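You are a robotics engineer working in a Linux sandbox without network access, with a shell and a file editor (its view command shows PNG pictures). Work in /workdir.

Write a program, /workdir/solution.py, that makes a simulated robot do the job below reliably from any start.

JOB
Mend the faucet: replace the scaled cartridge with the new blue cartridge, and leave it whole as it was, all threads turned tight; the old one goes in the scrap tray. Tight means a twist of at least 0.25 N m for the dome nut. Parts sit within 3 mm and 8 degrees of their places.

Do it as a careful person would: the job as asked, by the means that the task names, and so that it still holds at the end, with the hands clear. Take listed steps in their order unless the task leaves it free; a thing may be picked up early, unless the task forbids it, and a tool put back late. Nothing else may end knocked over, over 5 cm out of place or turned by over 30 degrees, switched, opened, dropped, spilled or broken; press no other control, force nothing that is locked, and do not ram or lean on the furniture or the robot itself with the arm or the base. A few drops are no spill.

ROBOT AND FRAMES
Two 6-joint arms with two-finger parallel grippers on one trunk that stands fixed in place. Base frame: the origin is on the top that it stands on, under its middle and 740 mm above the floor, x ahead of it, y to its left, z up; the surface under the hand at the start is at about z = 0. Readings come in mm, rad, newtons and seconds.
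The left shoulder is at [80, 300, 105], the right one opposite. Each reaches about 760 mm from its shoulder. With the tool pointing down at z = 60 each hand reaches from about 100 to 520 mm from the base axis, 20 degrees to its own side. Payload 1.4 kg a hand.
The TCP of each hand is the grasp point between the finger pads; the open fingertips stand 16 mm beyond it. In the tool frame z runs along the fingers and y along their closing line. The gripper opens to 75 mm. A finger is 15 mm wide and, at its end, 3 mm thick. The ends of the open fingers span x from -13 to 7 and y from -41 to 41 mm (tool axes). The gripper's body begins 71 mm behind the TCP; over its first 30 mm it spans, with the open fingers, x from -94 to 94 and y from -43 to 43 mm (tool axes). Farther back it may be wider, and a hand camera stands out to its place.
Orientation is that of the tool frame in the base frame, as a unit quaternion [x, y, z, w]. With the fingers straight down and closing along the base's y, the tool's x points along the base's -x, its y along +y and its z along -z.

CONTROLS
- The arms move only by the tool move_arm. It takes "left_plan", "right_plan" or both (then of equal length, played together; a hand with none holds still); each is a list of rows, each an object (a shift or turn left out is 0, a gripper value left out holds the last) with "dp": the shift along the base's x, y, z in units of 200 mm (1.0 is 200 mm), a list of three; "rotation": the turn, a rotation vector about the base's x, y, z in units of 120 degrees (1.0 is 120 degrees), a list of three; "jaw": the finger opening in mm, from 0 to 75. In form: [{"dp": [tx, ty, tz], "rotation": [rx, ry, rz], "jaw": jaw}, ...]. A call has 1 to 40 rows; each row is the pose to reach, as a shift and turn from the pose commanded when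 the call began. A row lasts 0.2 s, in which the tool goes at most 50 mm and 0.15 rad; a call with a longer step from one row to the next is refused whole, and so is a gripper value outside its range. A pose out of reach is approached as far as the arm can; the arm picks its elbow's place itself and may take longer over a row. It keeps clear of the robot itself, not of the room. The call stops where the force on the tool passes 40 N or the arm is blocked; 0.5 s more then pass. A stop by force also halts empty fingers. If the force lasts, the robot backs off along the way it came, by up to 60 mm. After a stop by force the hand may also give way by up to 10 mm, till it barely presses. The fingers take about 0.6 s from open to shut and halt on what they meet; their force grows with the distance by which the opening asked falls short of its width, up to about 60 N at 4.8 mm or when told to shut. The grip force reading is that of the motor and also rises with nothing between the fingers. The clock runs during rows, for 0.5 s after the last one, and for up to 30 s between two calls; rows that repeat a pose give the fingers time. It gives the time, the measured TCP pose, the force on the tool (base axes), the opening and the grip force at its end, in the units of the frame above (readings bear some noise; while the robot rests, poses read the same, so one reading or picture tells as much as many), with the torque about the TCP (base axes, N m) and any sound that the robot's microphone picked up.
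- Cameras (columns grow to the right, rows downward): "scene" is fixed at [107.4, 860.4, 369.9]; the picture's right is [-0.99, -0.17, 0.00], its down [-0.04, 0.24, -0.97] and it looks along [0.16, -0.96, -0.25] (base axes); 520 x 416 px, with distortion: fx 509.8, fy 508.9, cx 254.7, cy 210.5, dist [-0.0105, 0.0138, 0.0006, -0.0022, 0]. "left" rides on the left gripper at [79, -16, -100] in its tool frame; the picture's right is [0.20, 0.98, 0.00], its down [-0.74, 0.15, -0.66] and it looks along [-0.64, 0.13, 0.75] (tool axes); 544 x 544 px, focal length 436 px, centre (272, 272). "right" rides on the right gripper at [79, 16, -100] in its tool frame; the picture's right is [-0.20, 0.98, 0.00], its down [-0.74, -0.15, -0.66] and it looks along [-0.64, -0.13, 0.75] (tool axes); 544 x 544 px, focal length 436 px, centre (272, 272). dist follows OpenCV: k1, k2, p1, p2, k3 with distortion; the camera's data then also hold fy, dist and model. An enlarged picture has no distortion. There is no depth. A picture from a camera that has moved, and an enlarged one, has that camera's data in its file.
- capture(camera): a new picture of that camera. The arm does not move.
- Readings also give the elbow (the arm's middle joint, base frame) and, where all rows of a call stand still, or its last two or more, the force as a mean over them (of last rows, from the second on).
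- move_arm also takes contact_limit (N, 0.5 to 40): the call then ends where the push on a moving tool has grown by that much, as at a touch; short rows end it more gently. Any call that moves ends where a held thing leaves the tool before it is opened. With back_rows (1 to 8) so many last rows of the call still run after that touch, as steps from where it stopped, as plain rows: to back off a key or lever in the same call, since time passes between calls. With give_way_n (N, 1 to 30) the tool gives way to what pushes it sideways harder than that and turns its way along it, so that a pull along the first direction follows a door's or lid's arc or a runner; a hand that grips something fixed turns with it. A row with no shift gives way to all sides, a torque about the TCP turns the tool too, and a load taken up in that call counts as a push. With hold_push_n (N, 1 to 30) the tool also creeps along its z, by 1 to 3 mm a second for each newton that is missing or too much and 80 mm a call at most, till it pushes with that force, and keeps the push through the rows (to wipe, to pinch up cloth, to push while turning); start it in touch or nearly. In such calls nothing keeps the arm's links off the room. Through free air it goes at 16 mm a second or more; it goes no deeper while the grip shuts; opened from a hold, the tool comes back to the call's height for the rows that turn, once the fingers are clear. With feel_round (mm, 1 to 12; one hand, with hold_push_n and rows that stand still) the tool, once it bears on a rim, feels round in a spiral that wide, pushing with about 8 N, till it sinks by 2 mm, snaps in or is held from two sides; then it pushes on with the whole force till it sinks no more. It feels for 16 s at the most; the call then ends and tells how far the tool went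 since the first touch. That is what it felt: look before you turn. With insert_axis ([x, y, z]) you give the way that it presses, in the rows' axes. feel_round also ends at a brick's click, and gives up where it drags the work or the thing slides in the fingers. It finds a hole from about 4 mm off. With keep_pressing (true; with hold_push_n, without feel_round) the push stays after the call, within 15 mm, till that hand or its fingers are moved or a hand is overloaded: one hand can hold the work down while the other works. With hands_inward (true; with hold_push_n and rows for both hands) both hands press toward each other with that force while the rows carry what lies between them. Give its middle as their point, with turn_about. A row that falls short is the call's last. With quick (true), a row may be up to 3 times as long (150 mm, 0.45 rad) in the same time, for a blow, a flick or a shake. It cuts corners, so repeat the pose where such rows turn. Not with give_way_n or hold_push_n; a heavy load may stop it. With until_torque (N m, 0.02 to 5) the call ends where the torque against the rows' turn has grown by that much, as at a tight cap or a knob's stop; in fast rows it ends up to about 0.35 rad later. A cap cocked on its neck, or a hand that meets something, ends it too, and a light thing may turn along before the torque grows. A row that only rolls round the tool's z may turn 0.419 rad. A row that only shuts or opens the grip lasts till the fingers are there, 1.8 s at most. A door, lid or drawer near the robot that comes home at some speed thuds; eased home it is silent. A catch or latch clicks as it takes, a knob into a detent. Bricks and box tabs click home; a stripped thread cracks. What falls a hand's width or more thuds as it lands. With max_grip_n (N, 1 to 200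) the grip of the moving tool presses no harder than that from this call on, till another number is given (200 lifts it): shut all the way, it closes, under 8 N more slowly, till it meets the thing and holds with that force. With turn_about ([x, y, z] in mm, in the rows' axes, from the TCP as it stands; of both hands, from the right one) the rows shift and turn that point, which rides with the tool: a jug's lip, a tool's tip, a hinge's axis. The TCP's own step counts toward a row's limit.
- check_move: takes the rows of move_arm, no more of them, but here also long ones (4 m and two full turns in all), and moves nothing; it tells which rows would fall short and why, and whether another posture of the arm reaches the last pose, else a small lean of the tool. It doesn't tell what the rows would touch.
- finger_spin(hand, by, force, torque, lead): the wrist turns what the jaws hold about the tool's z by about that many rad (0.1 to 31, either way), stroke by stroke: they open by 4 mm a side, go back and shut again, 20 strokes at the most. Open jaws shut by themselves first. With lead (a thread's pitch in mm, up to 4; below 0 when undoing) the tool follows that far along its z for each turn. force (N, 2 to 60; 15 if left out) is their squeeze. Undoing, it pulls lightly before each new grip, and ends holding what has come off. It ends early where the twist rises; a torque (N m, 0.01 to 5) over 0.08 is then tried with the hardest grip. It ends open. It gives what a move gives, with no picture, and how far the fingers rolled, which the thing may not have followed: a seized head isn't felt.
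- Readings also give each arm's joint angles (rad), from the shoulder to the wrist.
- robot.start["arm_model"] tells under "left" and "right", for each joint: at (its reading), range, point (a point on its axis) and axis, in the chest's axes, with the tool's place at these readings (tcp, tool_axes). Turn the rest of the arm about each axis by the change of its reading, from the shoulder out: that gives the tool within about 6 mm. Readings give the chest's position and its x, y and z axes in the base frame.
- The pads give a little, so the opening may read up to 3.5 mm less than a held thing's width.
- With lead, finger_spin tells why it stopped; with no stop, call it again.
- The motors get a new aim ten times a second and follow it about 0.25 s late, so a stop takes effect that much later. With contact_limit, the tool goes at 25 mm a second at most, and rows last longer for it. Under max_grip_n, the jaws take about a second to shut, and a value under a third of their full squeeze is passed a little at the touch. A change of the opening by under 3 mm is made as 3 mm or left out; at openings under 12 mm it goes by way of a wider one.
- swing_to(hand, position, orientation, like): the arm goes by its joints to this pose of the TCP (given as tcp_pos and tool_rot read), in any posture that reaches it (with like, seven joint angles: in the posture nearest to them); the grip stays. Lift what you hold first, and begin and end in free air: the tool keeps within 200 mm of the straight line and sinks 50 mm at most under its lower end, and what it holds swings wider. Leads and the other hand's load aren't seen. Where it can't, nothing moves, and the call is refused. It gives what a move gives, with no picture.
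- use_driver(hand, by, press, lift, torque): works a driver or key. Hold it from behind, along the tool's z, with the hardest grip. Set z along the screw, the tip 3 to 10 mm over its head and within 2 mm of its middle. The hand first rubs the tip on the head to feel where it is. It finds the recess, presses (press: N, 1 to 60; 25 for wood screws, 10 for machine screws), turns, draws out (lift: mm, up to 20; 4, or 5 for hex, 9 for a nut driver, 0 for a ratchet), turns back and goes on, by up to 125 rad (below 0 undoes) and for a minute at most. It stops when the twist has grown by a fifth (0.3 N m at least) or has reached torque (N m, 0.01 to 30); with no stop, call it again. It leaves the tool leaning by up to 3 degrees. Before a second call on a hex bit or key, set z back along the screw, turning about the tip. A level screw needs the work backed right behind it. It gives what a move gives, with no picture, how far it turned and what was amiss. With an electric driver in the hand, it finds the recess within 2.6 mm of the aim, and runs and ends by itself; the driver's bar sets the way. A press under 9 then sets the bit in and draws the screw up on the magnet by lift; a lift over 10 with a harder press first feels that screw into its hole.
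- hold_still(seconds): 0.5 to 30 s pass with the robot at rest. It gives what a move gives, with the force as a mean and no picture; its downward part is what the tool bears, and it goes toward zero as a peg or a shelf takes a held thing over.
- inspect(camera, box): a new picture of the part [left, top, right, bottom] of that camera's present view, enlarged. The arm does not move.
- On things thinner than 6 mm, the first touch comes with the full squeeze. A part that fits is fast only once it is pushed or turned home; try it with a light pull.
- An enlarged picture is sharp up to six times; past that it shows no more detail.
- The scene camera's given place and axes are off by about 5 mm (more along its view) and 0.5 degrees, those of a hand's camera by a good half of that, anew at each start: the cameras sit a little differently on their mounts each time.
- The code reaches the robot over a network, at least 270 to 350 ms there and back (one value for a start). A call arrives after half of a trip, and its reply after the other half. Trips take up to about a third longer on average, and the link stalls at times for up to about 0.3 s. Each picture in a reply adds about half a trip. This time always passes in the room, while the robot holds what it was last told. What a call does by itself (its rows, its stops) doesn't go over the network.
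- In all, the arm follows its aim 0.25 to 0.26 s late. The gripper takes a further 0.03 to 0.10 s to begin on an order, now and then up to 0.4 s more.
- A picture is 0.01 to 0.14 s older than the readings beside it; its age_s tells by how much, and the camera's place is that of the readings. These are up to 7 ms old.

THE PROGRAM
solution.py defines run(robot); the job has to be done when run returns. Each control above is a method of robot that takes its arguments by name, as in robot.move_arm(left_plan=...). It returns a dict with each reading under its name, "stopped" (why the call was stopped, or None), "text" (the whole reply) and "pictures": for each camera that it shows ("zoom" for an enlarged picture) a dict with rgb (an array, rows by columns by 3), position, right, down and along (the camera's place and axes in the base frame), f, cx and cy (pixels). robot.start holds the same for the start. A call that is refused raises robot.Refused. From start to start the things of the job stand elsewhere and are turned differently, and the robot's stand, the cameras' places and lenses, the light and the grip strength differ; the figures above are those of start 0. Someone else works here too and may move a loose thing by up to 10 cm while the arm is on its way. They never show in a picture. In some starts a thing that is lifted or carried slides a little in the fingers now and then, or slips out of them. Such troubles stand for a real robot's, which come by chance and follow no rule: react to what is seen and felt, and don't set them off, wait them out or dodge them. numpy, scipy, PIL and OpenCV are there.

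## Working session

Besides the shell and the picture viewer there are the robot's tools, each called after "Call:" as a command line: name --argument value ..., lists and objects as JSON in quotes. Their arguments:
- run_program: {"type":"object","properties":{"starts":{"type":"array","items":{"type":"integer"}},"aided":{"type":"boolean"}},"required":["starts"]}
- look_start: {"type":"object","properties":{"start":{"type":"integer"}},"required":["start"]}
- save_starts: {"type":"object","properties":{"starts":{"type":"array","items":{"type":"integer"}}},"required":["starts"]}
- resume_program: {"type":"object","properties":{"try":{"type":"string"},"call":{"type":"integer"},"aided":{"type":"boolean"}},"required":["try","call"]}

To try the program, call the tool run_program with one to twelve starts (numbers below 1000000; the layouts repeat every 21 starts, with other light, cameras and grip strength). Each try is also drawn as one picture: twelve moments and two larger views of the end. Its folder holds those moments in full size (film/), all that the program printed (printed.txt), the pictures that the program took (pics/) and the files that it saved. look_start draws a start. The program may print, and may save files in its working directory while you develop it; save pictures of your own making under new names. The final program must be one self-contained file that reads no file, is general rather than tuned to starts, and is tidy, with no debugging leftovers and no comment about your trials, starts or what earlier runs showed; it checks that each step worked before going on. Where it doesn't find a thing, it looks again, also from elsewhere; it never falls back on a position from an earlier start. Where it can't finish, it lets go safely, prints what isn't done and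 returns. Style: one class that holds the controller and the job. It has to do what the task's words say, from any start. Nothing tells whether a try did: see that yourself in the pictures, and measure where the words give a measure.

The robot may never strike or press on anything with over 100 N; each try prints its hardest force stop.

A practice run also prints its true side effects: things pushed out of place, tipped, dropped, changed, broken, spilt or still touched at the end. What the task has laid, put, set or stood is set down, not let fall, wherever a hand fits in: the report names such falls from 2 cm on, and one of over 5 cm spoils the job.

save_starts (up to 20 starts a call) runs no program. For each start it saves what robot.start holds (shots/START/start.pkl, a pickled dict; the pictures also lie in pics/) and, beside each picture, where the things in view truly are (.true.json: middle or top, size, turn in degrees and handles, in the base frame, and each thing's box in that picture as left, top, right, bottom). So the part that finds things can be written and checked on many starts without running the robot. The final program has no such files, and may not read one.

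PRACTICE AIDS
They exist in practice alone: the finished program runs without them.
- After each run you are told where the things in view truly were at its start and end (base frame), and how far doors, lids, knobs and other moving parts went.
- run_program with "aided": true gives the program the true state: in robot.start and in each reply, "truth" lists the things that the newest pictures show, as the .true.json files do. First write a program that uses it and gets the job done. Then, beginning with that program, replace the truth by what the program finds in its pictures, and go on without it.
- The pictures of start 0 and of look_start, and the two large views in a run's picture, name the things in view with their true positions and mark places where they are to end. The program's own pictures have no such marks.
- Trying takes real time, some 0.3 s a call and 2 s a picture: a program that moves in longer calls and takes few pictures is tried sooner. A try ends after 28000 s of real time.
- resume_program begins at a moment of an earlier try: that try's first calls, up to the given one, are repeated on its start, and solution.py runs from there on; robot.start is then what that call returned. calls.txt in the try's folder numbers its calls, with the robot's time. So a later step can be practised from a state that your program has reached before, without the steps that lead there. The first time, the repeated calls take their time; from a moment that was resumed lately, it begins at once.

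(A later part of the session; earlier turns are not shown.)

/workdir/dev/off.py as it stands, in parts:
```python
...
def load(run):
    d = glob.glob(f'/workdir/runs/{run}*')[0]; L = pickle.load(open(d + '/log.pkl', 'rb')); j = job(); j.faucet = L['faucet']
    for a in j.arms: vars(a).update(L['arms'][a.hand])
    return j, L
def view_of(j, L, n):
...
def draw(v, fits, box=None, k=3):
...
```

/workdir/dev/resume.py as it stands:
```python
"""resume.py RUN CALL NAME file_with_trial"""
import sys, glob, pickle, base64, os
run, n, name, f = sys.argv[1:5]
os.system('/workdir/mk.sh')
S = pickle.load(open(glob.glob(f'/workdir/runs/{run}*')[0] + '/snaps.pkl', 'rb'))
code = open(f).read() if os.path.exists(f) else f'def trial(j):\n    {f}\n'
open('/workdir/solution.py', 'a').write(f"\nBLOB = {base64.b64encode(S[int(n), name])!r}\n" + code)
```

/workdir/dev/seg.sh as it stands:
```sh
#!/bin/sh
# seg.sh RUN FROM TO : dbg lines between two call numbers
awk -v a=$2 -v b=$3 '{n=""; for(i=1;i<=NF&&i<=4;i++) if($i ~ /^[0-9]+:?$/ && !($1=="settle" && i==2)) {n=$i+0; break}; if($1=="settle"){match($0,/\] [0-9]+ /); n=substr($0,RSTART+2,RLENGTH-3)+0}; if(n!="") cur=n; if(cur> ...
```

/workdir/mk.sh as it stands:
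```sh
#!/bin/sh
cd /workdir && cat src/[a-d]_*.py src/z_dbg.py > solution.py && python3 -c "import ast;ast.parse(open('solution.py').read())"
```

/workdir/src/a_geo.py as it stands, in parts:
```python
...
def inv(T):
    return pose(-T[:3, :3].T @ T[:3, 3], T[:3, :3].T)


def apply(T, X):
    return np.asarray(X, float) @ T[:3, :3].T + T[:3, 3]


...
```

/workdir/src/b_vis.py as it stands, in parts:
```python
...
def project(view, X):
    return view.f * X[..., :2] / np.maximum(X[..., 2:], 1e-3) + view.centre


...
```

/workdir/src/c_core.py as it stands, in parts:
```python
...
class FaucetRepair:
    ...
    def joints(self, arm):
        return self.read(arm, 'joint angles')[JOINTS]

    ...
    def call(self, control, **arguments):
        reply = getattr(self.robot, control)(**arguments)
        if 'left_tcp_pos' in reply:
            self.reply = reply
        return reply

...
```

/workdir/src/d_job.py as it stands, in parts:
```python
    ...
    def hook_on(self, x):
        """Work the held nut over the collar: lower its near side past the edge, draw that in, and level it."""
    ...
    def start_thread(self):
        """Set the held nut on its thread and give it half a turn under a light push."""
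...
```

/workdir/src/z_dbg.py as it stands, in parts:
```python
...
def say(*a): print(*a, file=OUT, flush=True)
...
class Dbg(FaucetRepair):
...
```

```bash
cd /workdir && dev/seg.sh 031_start5 180 256; dev/seg.sh 031_start6 80 100
```

```text
 sight 180 l True 44 0.64 [-1.5 0.9 0.4 -0.4 -0.4 -0.1]
 home 180 new cartridge True 83 0.89 [-0.2 -0.1 -0.2 -0.2 0.1 -0.5] err [-0.5 -1. 0. ] yaw 0 tilt 0/0
> refit_nut 180 t=429.2
 spot 182 dome nut True [(173, 0.83, 0, 0.03, 814), (173, 0.84, 0, 0.02, 804)] (([328.7, 96.9, -0. ]), 0, 'err [ 0.5 0.2 -0. ] yaw 14 tilt 0/0')
> pick_up 182 t=436.6 dome nut
 there 184 dome nut True 175 0.96 m0.01 err [-0.7 0.8 -0. ] yaw 14 tilt 0/0
 there 186 dome nut True 157 0.95 m0.01 err [ 0.2 1.1 -0.1] yaw 15 tilt 0/0
 settle 4 [-1.3 -0.7 1.7] 195 l tool [101.5 102.4 23.6] yaw 143 tilt 179.2 F [0.3 0.3 0.4] tz -0.02 w 69.4 g 0.0
 gauge 197 dome nut True [] [0. 0. 0. 0. 0. 0.] err [ 0.6 0.4 -0.1] yaw 15 tilt 1/0
> start_thread 198 t=465.3
 gauge 203 dome nut True [] [0. 0. 0. 0. 0. 0.] err [ 0.3 1.1 -0.1] yaw 15 tilt 4/4
 sight 203 l True 242 0.61 [-0.9 0.4 -0.1 -0.2 0.4 -0.1]
 gauge 208 dome nut True [] [0. 0. 0. 0. 0. 0.] err [-0.4 3. -0. ] yaw 15 tilt 3/4
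 sight 208 l True 170 0.54 [-1.2 1.4 0.2 0.3 0.4 -0.1]
> hook_on 208 t=483.8
 go 211 l load [ 8.7 -33.7 125.1] yaw 4 tilt 15.7 F [ 0.7 -5.8 12.4] tz 0.01 w 47.5 g 59.2 | true [ 7. -34. 126.] yaw -14 tilt 17 {'push': 6, 'shove': ([-0.9, 1.8, -0. ])} 
 go 212 l load [ 17.5 -36.9 119.4] yaw 17 tilt 15.4 F [ 2. -3.5 7. ] tz 0.00 w 47.5 g 59.5 | true [ 15. -36. 120.] yaw 0 tilt 16 {'push': 6, 'shove': ([ 2.7, -5.4, 0. ])} 
 go 213 l load [ 21.2 -31.4 112.7] yaw 30 tilt 5.7 F [-1.1 0.4 3. ] tz -0.04 w 47.5 g 59.1 | true [ 21. -34. 114.] yaw 13 tilt 7 {'push': 6, 'shove': ([ 2.7, -5.4, 0. ])} 
 go 214 l load [ 21.2 -30.7 113.3] yaw 30 tilt 5.9 F [ 3.7 -5.6 5.4] tz 0.05 w 47.5 g 59.2 | true [ 21. -34. 114.] yaw 13 tilt 7 {'push': 3} 
> hook_on 214 t=496.7
 go 217 l load [ 14.1 -35.8 120.4] yaw 4 tilt 16.1 F [ 1.4 -8.4 9.1] tz 0.02 w 47.5 g 59.4 | true [ 13. -36. 121.] yaw -14 tilt 17 {'push': 6, 'shove': ([-0.9, 1.8, -0. ])} 
 go 218 l load [ 21.6 -34.6 119.3] yaw 17 tilt 15.4 F [ 1.7 -3.9 6.3] tz -0.06 w 47.5 g 58.8 | true [ 19. -34. 120.] yaw 0 tilt 16 {'push': 6, 'shove': ([ 2.7, -5.3, 0. ])} 
 go 219 l load [ 24.4 -29. 112.8] yaw 30 tilt 6.0 F [0.3 0.5 2.2] tz -0.01 w 47.5 g 59.0 | true [ 25. -32. 114.] yaw 13 tilt 7 {'push': 6, 'shove': ([ 2.7, -5.3, 0. ])} 
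 go 220 l load [ 24.7 -28.2 113. ] yaw 30 tilt 6.1 F [ 2.9 -4.5 5.9] tz 0.01 w 47.5 g 59.4 | true [ 25. -32. 114.] yaw 13 tilt 7 {'push': 3} 
> hook_on 220 t=508.5
 go 223 l load [ 13.2 -35.8 120. ] yaw 4 tilt 16.6 F [ 2.8 -7.9 8.8] tz -0.03 w 47.5 g 58.9 | true [ 11. -36. 121.] yaw -14 tilt 18 {'push': 6, 'shove': ([-0.9, 1.8, -0. ])} 
 go 224 l load [ 19.9 -34.8 120.1] yaw 17 tilt 15.7 F [ 3.3 -4.7 5.4] tz -0.12 w 47.5 g 58.8 | true [ 18. -35. 118.] yaw 0 tilt 16 {'push': 6, 'shove': ([ 2.7, -5.4, 0. ])} 
 go 225 l load [ 23.5 -29.6 113.2] yaw 30 tilt 6.2 F [1.2 0.4 2.7] tz -0.07 w 47.5 g 58.8 | true [ 24. -33. 112.] yaw 13 tilt 7 {'push': 6, 'shove': ([ 2.7, -5.4, 0. ])} 
 go 226 l load [ 23. -29.5 113.5] yaw 30 tilt 6.4 F [ 3.2 -6. 5. ] tz 0.00 w 47.5 g 58.9 | true [ 24. -33. 112.] yaw 13 tilt 7 {'push': 3} 
X start_thread 226: LookupError('the dome nut does not go over the collar')
> recover 226 t=520.4
> set_down 227 t=523.3
 gauge 229 dome nut True [] [0. 0. 0. 0. 0. 0.] err [3.2 0.9 3. ] yaw 16 tilt 9/9
 settle 7 [-43.4 -81.2 142.7] 244 l load [ 64.5 23.5 156.9] yaw 4 tilt 4.7 F [ 0.5 -0.7 0. ] tz 0.00 w 47.5 g 58.7 | true [ 65. 22. 154.] yaw -13 tilt 5
 go 246 l load [ 67.8 32.8 133.7] yaw -2 tilt 4.2 F [ 3.1 -2. 0.8] tz 0.07 w 47.5 g 59.0 | true [ 67. 31. 130.] yaw -19 tilt 4 
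 ! 248 ['heard: thud'] [(70.2, 0.1), (0.0, 41.7)]
> refit_nut 250 t=558.5
 spot 252 dome nut False [(0, 0.0, 0, 0.15, -2136)] 
 spot 254 dome nut True [(123, 0.72, 0, 0.07, 756), (77, 0.59, 2, 0.12, 476)] (([284.7, -84.4, 0.3]), 0, 'err [-1.2 3.1 0.3] yaw 161 tilt 6/0')
 spot 256 dome nut True [(101, 0.61, 0, 0.13, 2524), (94, 0.57, 0, 0.12, 2601)] (([284.2, -89.9, 0.7]), 0, 'err [-1.8 -2.3 0.7] yaw 160 tilt 5/0')
> relay 256 t=577.8 dome nut
X relay 256: RuntimeError('the dome nut lies where no hand can take it')
Traceback (most recent call last):
 File "solution.py", line 1693, in run
 j.work() if BLOB is None else trial(j); print('END', j.n, j.reply['t'])
 ~~~~~~^^
 File "solution.py", line 1571, in work
 self.persist(step)
 ~~~~~~~~~~~~^^^^^^
 File "solution.py", line 1563, in persist
 return step()
 File "solution.py", line 1668, in f
 try: return getattr(FaucetRepair, name)(self, *a, **k)
 ~~~~~~~~~~~~~~~~~~~~~~~~~~~^^^^^^^^^^^^^^^
 File "solution.py", line 1513, in refit_nut
 self.fetch(nut, lambda arm: [(self.nut_pose(0, roll), 25) for roll in (0, 120, 240)], [arm])
 ~~~~~~~~~~^^^^^^^^^^^^^^^^^^^^^^^^^^^^^^^^^^^^^^^^^^^^^^^^^^^^^^^^^^^^^^^^^^^^^^^^^^^^^^^^^^
 File "solution.py", line 1668, in f
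 try: return getattr(FaucetRepair, name)(self, *a, **k)
 ~~~~~~~~~~~~~~~~~~~~~~~~~~~^^^^^^^^^^^^^^^
 File "solution.py", line 1223, in fetch
 self.relay(part, lambda P: self.choose_grip(part, P, goals, arms), arms[0])
 ~~~~~~~~~~^^^^^^^^^^^^^^^^^^^^^^^^^^^^^^^^^^^^^^^^^^^^^^^^^^^^^^^^^^^^^^^^^
 File "solution.py", line 1668, in f
 try: return getattr(FaucetRepair, name)(self, *a, **k)
 ~~~~~~~~~~~~~~~~~~~~~~~~~~~^^^^^^^^^^^^^^^
 File "solution.py", line 1213, in relay
 raise RuntimeError(f'the {part.name} lies where no hand can take it')
RuntimeError: the dome nut lies where no hand can take it

 go 80 l tool [ 2.5 1.1 118.3] yaw 28 tilt 178.9 F [ 1. -2.5 0.9] tz 0.02 w 69.6 g 0.1 | true [ 0. 0. 99.] yaw -164 tilt 0 
 go 82 l tool [ -5.5 -3.9 118.1] yaw -149 tilt 178.6 F [ 0.4 -2.1 1.1] tz -0.01 w 47.9 g 55.7 | true [ 0. 0. 100.] yaw 18 tilt 1 {'until_torque': 0.6} 
 go 83 l tool [ -7.6 -2.4 126. ] yaw -148 tilt 178.0 F [-2.3 1.5 -1.9] tz -0.01 w 47.9 g 55.6 | true [ 0. 0. 109.] yaw 18 tilt 1 
 ! 86 ['stopped in row 6 (left hand): the held thing left the tool; the commanded pose is now the measured one'] [(0.0, 42.1), (0.0, 43.7)]
X unscrew 86: LookupError('the dome nut slipped out of the fingers')
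> recover 86 t=250.7
 spot 91 dome nut False [(45, 0.22, 0, 0.19, 1881), (45, 0.22, 0, 0.19, 1881)] 
 spot 93 dome nut False [(21, 0.12, 0, 0.29, 456), (21, 0.12, 0, 0.29, 453)] 
 spot 95 dome nut False [(40, 0.2, 0, 0.21, 1675), (40, 0.2, 0, 0.21, 1675)] 
 spot 97 dome nut False [(14, 0.08, 0, 0.31, 832), (14, 0.08, 0, 0.31, 847)] 
 spot 99 dome nut False [(38, 0.22, 0, 0.28, 904), (38, 0.22, 0, 0.28, 878)] 
```

```bash
cd /workdir/dev && cat > t1.py <<'E'
def trial(j):
    arm = j.arm; call = j.call
    def spy(control, **k):
        r = call(control, **k)
        say(control, len(k.get('left_plan', [])), [l[:200] for l in r['text'].split('\n') if not l.startswith(('right', 'chest', 'left_'))], 'aim', np.degrees(arm.aim), 'q', np.degrees(j.joints(arm)))
        return r
    j.call = spy
    say('lim', np.degrees(arm.limits.T), 'err', np.degrees(arm.errors[:6]), 'sag', np.degrees(arm.sag), 'aim', np.degrees(arm.aim), 'q', np.degrees(j.joints(arm)))
    j.hook_on(0)
E
python3 resume.py 031_start5 208 hook_on t1.py
cat > r12.py <<'E'
from off import *
j, L = load('031_start6')
ims=[]
for n in (91, 93, 95, 99):
    v = view_of(j, L, n)
    u = np.clip(project(v, apply(inv(v.camera) @ j.faucet, (0,0,120))).astype(int), 90, 454)
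    ims.append(draw(v, [], (u[0]-90,u[1]-90,u[0]+90,u[1]+90), k=2)); print(v.rec['truth']['dome nut'])
cv2.imwrite('/tmp/a.png', np.hstack(ims))
E
python3 r12.py | tail -1
```

```text
{'name': 'dome nut', 'centre': [224.0, -5.0, 128.0], 'size': [50.0, 50.0, 26.0], 'yaw': -70.0, 'tilt': 36, 'foot_top_z': [97.0, 159.0]}
```

Call:
resume_program --try "031_start5" --call 208 --aided true

```text
start 5: the program ran to its end; ended at 484 s after 0 calls; force stops 0; side effects: mx knurled nut is still touched; picture: runs/032_start5/film.png
truly, at the start (base frame, mm): blue cartridge middle [33.0, 81.0, 33.0], turned -88.0 degrees; dome nut middle [215.0, 0.0, 108.0], turned -90.0 degrees; lever handle middle [182.0, 0.0, 138.0], turned -90.0 degrees; scrap tray middle [257.0, -174.0, 15.0], turned -88.0 degrees; leaflet middle [501.0, 25.0, 133.0], turned -81.0 degrees; pen pot middle [610.0, -550.0, 49.0], turned -90.0 degrees; tool box lid middle [599.0, 490.0, 167.0], turned to -0.0 degrees (shut 0.0, open 105.0); tool box middle [600.0, 490.0, 62.0], turned -90.0 degrees
truly, at the end (base frame, mm): blue cartridge middle [213.0, 1.0, 112.0], turned -89.0 degrees; dome nut middle [232.0, -29.0, 135.0], turned -78.0 degrees; lever handle middle [246.0, 213.0, 14.0], turned -118.0 degrees; scaled cartridge middle [254.0, -173.0, 37.0], turned -129.0 degrees; scrap tray middle [257.0, -174.0, 15.0], turned -88.0 degrees; leaflet middle [501.0, 25.0, 133.0], turned -81.0 degrees
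truly, parts that move: tool box lid turns from 0 (shut) to 105 (open) degrees: -0 at the start, -0 to -0 on the way, -0 at the end
FAILED 208 AttributeError("Can't get local object 'trial.<locals>.spy'")
```

View /tmp/a.png

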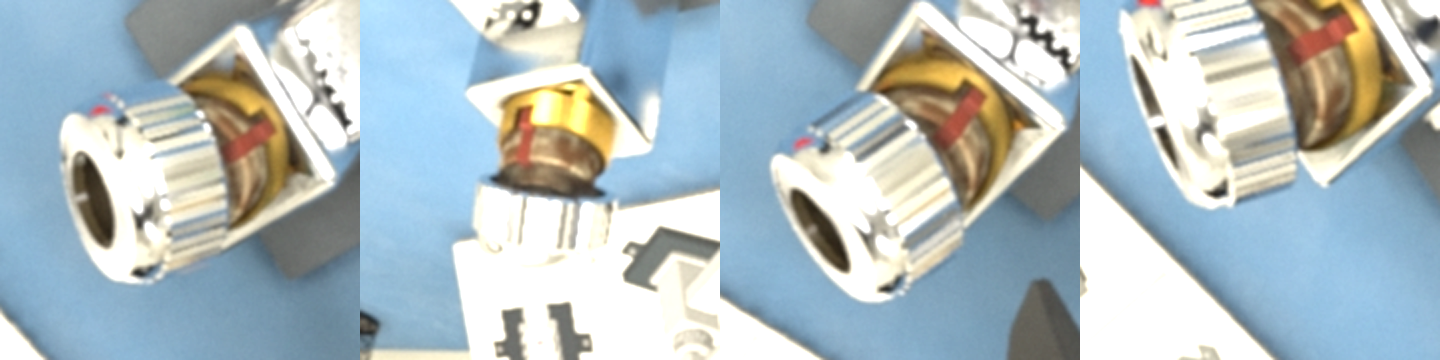

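```bash
cd /workdir/dev && cat > t1.py <<'E'
def trial(j):
    arm = j.arm; call = Dbg.call
    def spy(self, control, **k):
        r = call(self, control, **k)
        say(j.n, control, len(k.get('left_plan', [])), [l[:230] for l in r['text'].split('\n') if not l.startswith(('right', 'chest', 'left_', 't:', 'left joints'))], 'q', np.degrees(j.joints(arm)))
        return r
    Dbg.call = spy
    send = Dbg.send
    def spy2(self, arm, aims, **k):
        r = send(self, arm, aims, **k); say('      aim', np.degrees(arm.aim)); return r
    Dbg.send = spy2
    say('lim', np.degrees(arm.limits.T), 'err', np.degrees(arm.errors[:6]), 'sag', np.degrees(arm.sag), 'aim', np.degrees(arm.aim), 'q', np.degrees(j.joints(arm)))
    j.hook_on = None
    j.start_thread()
E
python3 resume.py 031_start5 198 start_thread t1.py
```

```text
(no output)
```

Call:
resume_program --try "031_start5" --call 198 --aided true

```text
start 5: the program ran to its end; ended at 484 s after 10 calls; force stops 0; side effects: mx knurled nut is still touched; mx cartridge is still touched; picture: runs/033_start5/film.png
truly, at the start (base frame, mm): blue cartridge middle [33.0, 81.0, 33.0], turned -88.0 degrees; dome nut middle [215.0, 0.0, 108.0], turned -90.0 degrees; lever handle middle [182.0, 0.0, 138.0], turned -90.0 degrees; scrap tray middle [257.0, -174.0, 15.0], turned -88.0 degrees; leaflet middle [501.0, 25.0, 133.0], turned -81.0 degrees; pen pot middle [610.0, -550.0, 49.0], turned -90.0 degrees; tool box lid middle [599.0, 490.0, 167.0], turned to -0.0 degrees (shut 0.0, open 105.0); tool box middle [600.0, 490.0, 62.0], turned -90.0 degrees
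truly, at the end (base frame, mm): blue cartridge middle [213.0, 1.0, 112.0], turned -89.0 degrees; dome nut middle [231.0, -29.0, 135.0], turned -78.0 degrees; lever handle middle [246.0, 213.0, 14.0], turned -118.0 degrees; scaled cartridge middle [254.0, -173.0, 37.0], turned -129.0 degrees; scrap tray middle [257.0, -174.0, 15.0], turned -88.0 degrees; leaflet middle [501.0, 25.0, 133.0], turned -81.0 degrees
truly, parts that move: tool box lid turns from 0 (shut) to 105 (open) degrees: -0 at the start, -0 to -0 on the way, -0 at the end
FAILED 208 TypeError("'NoneType' object is not callable")
```

```bash
cd /workdir && head -30 runs/033_start5/dbg.txt | cut -c1-420
```

```text
lim [[-145.7  -85.7    4.3  -85.7    4.3 -115.7]
 [ 170.7  115.7  172.7   85.7  175.7  115.7]] err [-0.9  0.4 -0.2  3.  -0.2  0. ] sag [ 0.6  2.9  2.3 -3.6 -2.   2.7] aim [39.5 22.1 88.7 66.  88.2  3.6] q [39.  22.4 86.1 68.6 90.3  1. ]
> start_thread 198 t=465.3
199 move_arm 22 [] q [56.1 17.4 69.9 87.2 88.7 82.9]
      aim [57.2 13.  79.9 79.  86.8 87.1]
200 move_arm 4 ['left hand out of reach, approached as far as the arm can: row 2 (row 2: joint 4 at its end (1 is at the shoulder); short by 8.0 mm and 0.035 rad)'] q [56.  17.5 69.9 87.1 88.6 83. ]
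      aim [57.9 14.5 80.6 80.7 88.1 88.1]
201 move_arm 2 [] q [56.7 18.2 68.3 87.2 88.1 83. ]
      aim [58.9 15.1 79.1 80.8 87.  87.8]
202 move_arm 4 [] q [55.8 18.2 68.7 86.9 88.3 83.3]
      aim [57.4 14.2 81.  79.1 88.4 88.5]
203 capture 0 ['taken'] q [55.8 18.2 68.7 86.9 88.3 83.3]
  gauge 203 dome nut True [] [0. 0. 0. 0. 0. 0.] err [-0.8  1.8  0.2] yaw 15 tilt 3/4
  sight 203 l True 242 0.63 [-0.7  0.7  0.3 -0.2  0.3 -0.1]
204 move_arm 8 [] q [56.3 19.  73.4 82.1 88.2 83.7]
      aim [58.7 15.7 85.3 75.9 88.9 88.8]
205 move_arm 7 [] q [56.5 18.1 77.3 78.2 88.4 84.3]
      aim [59.  15.1 88.7 72.8 89.3 89.1]
206 move_arm 2 [] q [56.3 18.1 77.3 78.4 88.7 84.2]
      aim [58.  15.5 87.3 75.9 90.3 86.9]
207 move_arm 4 [] q [56.9 18.1 78.1 77.3 88.5 84.3]
      aim [59.2 14.7 89.  72.7 87.9 89.2]
208 capture 0 ['taken'] q [56.9 18.1 78.1 77.3 88.5 84.3]
  gauge 208 dome nut True [] [0. 0. 0. 0. 0. 0.] err [-1.1  1.5  0.5] yaw 15 tilt 3/4
  sight 208 l True 163 0.51 [-0.8  0.6 -0.1  0.3  1.  -0.1]
X start_thread 208: TypeError("'NoneType' object is not callable")
Traceback (most recent call last):
  File "solution.py", line 1693, in run
    j.work() if BLOB is None else trial(j); print('END', j.n, j.reply['t'])
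                                  ~~~~~^^^
```

```bash
cd /workdir && wc -l src/*.py && cat src/a_geo.py
```

```text
  239 src/a_geo.py
  237 src/b_vis.py
  422 src/c_core.py
  674 src/d_job.py
  125 src/z_dbg.py
 1697 total
"""Replace the cartridge of a single-lever faucet, using the hand cameras and the give of the joints.

Lengths are in mm, angles in degrees unless they are joint angles, and poses are 4 x 4 matrices.
"""
from collections import namedtuple
from types import SimpleNamespace

import cv2
import numpy as np
from scipy.ndimage import map_coordinates
from scipy.optimize import least_squares
from scipy.spatial.distance import cdist
from scipy.spatial.transform import Rotation

# ---------------------------------------------------------------- poses


def pose(p=(0, 0, 0), R=np.eye(3)):
    T = np.eye(4)
    T[:3, :3], T[:3, 3] = R, p
    return T


def inv(T):
    return pose(-T[:3, :3].T @ T[:3, 3], T[:3, :3].T)


def apply(T, X):
    return np.asarray(X, float) @ T[:3, :3].T + T[:3, 3]


def twist(x):
    return pose(x[:3], cv2.Rodrigues(np.array(x[3:], float))[0])


def untwist(T):
    return np.r_[T[:3, 3], cv2.Rodrigues(np.ascontiguousarray(T[:3, :3]))[0].ravel()]


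def spin(axis, angle):
    return twist(np.r_[0, 0, 0, np.radians(angle) * np.eye(3)['xyz'.index(axis)]])


def up(height):
    return pose((0, 0, height))


def gap(A, B):
    """Shift and turn (rad) from pose B to pose A, in the outer frame."""
    return np.r_[A[:3, 3] - B[:3, 3], untwist(A @ inv(B))[3:]]


def between(A, B, share):
    g = gap(B, A) * share
    return pose(A[:3, 3] + g[:3], twist(g)[:3, :3] @ A[:3, :3])


def heading(v):
    return np.degrees(np.arctan2(v[1], v[0]))


def tilt(T):
    return np.degrees(np.arccos(np.clip(T[2, 2], -1, 1)))


def wrap(angle):
    return (angle + 180) % 360 - 180


def levelled(T, z=0):
    """T stood upright at the level z."""
    return pose((T[0, 3], T[1, 3], z)) @ spin('z', heading(T[:3, 0]))


def pointing(p, yaw=0, pitch=0):
    """Tool at p with the fingers down, pitched about their closing line so that they point toward yaw."""
    return pose(p) @ spin('z', yaw) @ spin('y', 180 - pitch)


def leaned(T, toward, angle):
    """T turned about its own origin so that what pointed down points a little toward that heading."""
    return pose(T[:3, 3]) @ spin('z', toward) @ spin('y', -angle) @ spin('z', -toward) @ pose(R=T[:3, :3])


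# ---------------------------------------------------------------- shapes of the things
# A tone is the log of blue over red, less that of the table, and lower still for a pure red.
# Chrome shows its top tone where it mirrors the room, and its side tone where it mirrors the table.

TABLE, GREY, SHINE, WHITE, BLUE, RED, BRASS, SCALE = 0.0, -0.33, -0.55, -0.5, 0.8, -2.1, -1.9, -1.1
Solid = namedtuple('Solid', 'round centre half top side fillet bore')


def box(x0, x1, half_width, z0, z1, top, side=None, fillet=0, y=0):
    centre, half = np.array([x0 + x1, 2 * y, z0 + z1]) / 2, np.array([x1 - x0, 2 * half_width, z1 - z0]) / 2
    return Solid(False, centre, half, top, top if side is None else side, fillet, 0)


def disc(r, z0, z1, top, side=None, fillet=0, x=0, y=0, bore=0):
    centre, half = np.array([x, y, (z0 + z1) / 2]), np.array([r, r, (z1 - z0) / 2])
    return Solid(True, centre, half, top, top if side is None else side, fillet, bore)


def cartridge_shape(pale, body):
    return [disc(17.5, 0, 11.8, pale), disc(17.5, 11.8, 39.8, body, fillet=1), disc(12.2, 39.8, 45.8, body, fillet=1),
            box(-4.6, 4.6, 4.6, 45.8, 66, pale), box(-20.4, -17, 2.5, 21.5, 29.5, RED), box(-17.9, -12, 2.6, 29.5, 40.1, RED)]


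# Every part has its origin at the foot of its axis; the spout, the lever's blade and the key face -x.
BODY = [box(-50.1, 50.1, 60, 0.7, 9.4, GREY), box(-12.1, 12.1, 82.4, 0.7, 1.2, GREY),
        box(-25.9, 25.9, 25.9, 10, 45, GREY), box(-25.9, 25.9, 25.9, 45, 92.4, SHINE, TABLE, 3),
        box(-119.1, -25.9, 20.4, 57, 73.1, SHINE, TABLE, 3.2), disc(21, 92.4, 105.5, BRASS),
        disc(5.6, 1.2, 4.6, SHINE, GREY, y=72.4), disc(5.6, 1.2, 4.6, SHINE, GREY, y=-72.4)]
LEVER = [box(-22.6, 22.6, 22.6, 0, 26.1, SHINE, TABLE, 3.6), box(-89.1, -22.6, 15.4, 19, 26.1, SHINE, TABLE, 2.4),
         disc(2.3, 26.2, 26.5, RED, x=-4.1, y=3.1), disc(2.3, 26.2, 26.5, BLUE, x=-4.1, y=-3.1)]
NUT = [disc(24.5, 0, 15, SHINE, TABLE, bore=21.5), disc(24.5, 15, 16, TABLE, bore=21.5),
       disc(22, 16, 24.1, SHINE, TABLE, bore=21.5), disc(22, 24.1, 25.9, SHINE, TABLE, 0.5), disc(12.9, 24, 26, TABLE)]
TRAY = ([box(-62, 62, 47, 0, 4, RED)] + [box(x - 1.5, x + 1.5, 42, 0, 30, RED) for x in (-63.5, 63.5)]
        + [box(-57, 57, 1.5, 0, 30, RED, y=y) for y in (-48.5, 48.5)]
        + [disc(4, 0, 30, RED, x=x, y=y) for x in (-59.5, 59.5) for y in (-44.5, 44.5)])
ARM_FOOT = [box(-40, 40, 103, 0, 6, GREY), disc(60, 0, 120, GREY)]
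POLE = [(pose(), [disc(50, 0, 50, GREY), disc(38, 50, 105, GREY)]),
        (pose((-5, 0, 100)) @ spin('y', -19.5), [disc(20, 0, 480, GREY)])]


def cast(solids, eye, rays, sky):
    """Depth and tone of the first solid that each ray from the eye meets; sky is the upward direction."""
    depth, tone = np.full(len(rays), np.inf), np.zeros(len(rays))
    d = np.where(np.abs(rays) < 1e-9, 1e-9, rays)
    for s in solids:
        e = eye - s.centre
        a, b = (-s.half - e) / d, (s.half - e) / d
        low, high = np.minimum(a, b), np.maximum(a, b)
        inside = np.zeros(len(d), bool)
        if s.round:
            A = d[:, :1] ** 2 + d[:, 1:2] ** 2
            nearest = -(d[:, :2] @ e[:2])[:, None] / A
            chords = nearest ** 2 - (e[:2] @ e[:2] - np.square([s.half[0], s.bore])) / A
            outer, inner = np.sqrt(np.maximum(chords, 0)).T[..., None]
            low[:, :2], high[:, :2] = nearest - outer, nearest + outer
            inside = np.abs(low[:, 2] - nearest[:, 0]) < inner[:, 0]
            low[inside, :2] = (nearest + inner)[inside]
        t = low.max(1)
        hit = (t < high.min(1)) & (t > 0) & (t < depth)
        normal = np.eye(3)[low[hit].argmax(1)]
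        if s.round:
            normal[:, :2] = normal[:, :1] * (e + t[hit, None] * d[hit])[:, :2] / s.half[0]
        mirrored = d[hit] - 2 * (d[hit] * normal).sum(1, keepdims=True) * normal
        depth[hit], tone[hit] = t[hit], np.where(inside[hit], SHINE, np.where(mirrored @ sky > 0, s.top, s.side))
    return depth, tone


def distance(solids, X):
    """Distance of each point from the nearest solid, below zero inside."""
    nearest = np.full(len(X), np.inf)
    for s in solids:
        e = np.abs(X - s.centre)
        if s.round:
            e = np.c_[np.hypot(e[:, 0], e[:, 1]), np.zeros(len(e)), e[:, 2]]
        e = e - s.half
        nearest = np.minimum(nearest, np.linalg.norm(np.maximum(e, 0), axis=1) + np.minimum(e.max(1), 0))
    return nearest


def round_off(solid, X, out, eye, sky):
    """Where edge points of a solid's top show on its fillet: at the outline, or where the room's image ends."""
    a = np.linspace(0, np.pi / 2, 37)[:, None]
    normal = np.sin(a) * out[:, None] + np.cos(a) * (0, 0, 1)
    d = ((X - eye) / np.linalg.norm(X - eye, axis=1)[:, None])[:, None]
    facing = (d * normal).sum(2, keepdims=True)
    shown = (facing[..., 0] < 0) & (((d - 2 * facing * normal) @ sky > -0.2) | (solid.top == solid.side))
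    normal = normal[np.arange(len(X)), np.diff(shown).argmax(1)]
    return X + solid.fillet * (normal - out - (0, 0, 1))


def outline(solids, eye, sky, spacing):
    """Points on the solids' edges and flanks, the edges' directions, and the points moved onto the fillets."""
    points, ways, rounded = [], [], []
    for s in solids:
        lines, unit, along = [], [], []
        if s.round:
            a = np.linspace(0, 2 * np.pi, max(12, int(6.3 * s.half[0] / spacing)), endpoint=False)
            for z in (-1, 1):
                unit.append(np.c_[np.cos(a), np.sin(a), z + 0 * a])
                along.append(np.c_[-np.sin(a), np.cos(a), 0 * a])
            e = eye - s.centre
            for side in (-1, 1) if np.hypot(e[0], e[1]) > s.half[0] else ():
                a = np.arctan2(e[1], e[0]) + side * np.arccos(s.half[0] / np.hypot(e[0], e[1]))
                lines.append((np.array([np.cos(a), np.sin(a), 0]), 2))
        else:
            lines = [(np.roll([0, u, v], i), i) for i in range(3) for u in (-1, 1) for v in (-1, 1)]
        for middle, i in lines:
            if s.half[i] > 1.75:
                t = np.linspace(-1, 1, max(int(2 * s.half[i] / spacing), 2)) * (1 - 1.5 / s.half[i])
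                unit.append(middle + np.outer(t, np.eye(3)[i]))
                along.append(np.tile(np.eye(3)[i], (len(t), 1)))
        unit = np.vstack(unit)
        X = s.centre + unit * s.half
        top, out = unit[:, 2:] == 1, (unit if s.round else np.trunc(unit)) * (1, 1, 0)
        rounded.append(np.where(top, round_off(s, X, out, eye, sky), X) if s.fillet else X)
        points.append(X)
        ways += along
    return np.vstack(points), np.vstack(ways), np.vstack(rounded)


def corners(solids):
    return np.vstack([s.centre + s.half * (x, y, z) for s in solids for x in (-1, 1) for y in (-1, 1) for z in (-1, 1)])


# ---------------------------------------------------------------- ways to rest and to be held

Grip = namedtuple('Grip', 'pose width opening')
TURNING = slice(6)                                     # those grips of a fallen part that allow a quarter turn


def grip_across(T, width):
    return Grip(T, width, min(max(width + 22, 40), 70))


def resting(shape, core, turns):
    """Poses in which a part rests with its core over the origin: upright, on end, and after other turns."""
    rests = [pose(-apply(R, core)) @ R for R in [np.eye(4), spin('y', 90), *turns]]
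    return [up(-apply(T, corners(shape))[:, 2].min()) @ T for T in rests]


def next_rest(index):
    """The rest that is a quarter turn nearer to upright."""
    return int(index > 1)


def grips_when_fallen(solid, core, rests):
    """For each rest but the first, grips that allow the next quarter turn, then some that only shift the part."""
    grips = []
    for i, rest in enumerate(rests[1:], 1):
        yaw = heading(-rest[:3, :3] @ rests[next_rest(i)][2, :3])
        tools = [inv(rest) @ pointing(apply(rest, core), yaw, pitch) @ spin('x', lean) @ spin('z', flip) @ pose((3, 0, -8))
                 for pitch, lean in [(p, 0) for p in (45, 38, 52, 0, 20, -20, -38)] + [(0, 18), (0, -18)]
                 for flip in (0, 180)]
        grips.append([grip_across(T, 2 * solid.half[np.abs(T[:3, 1]).argmax()] - 1) for T in tools])
    return grips
```

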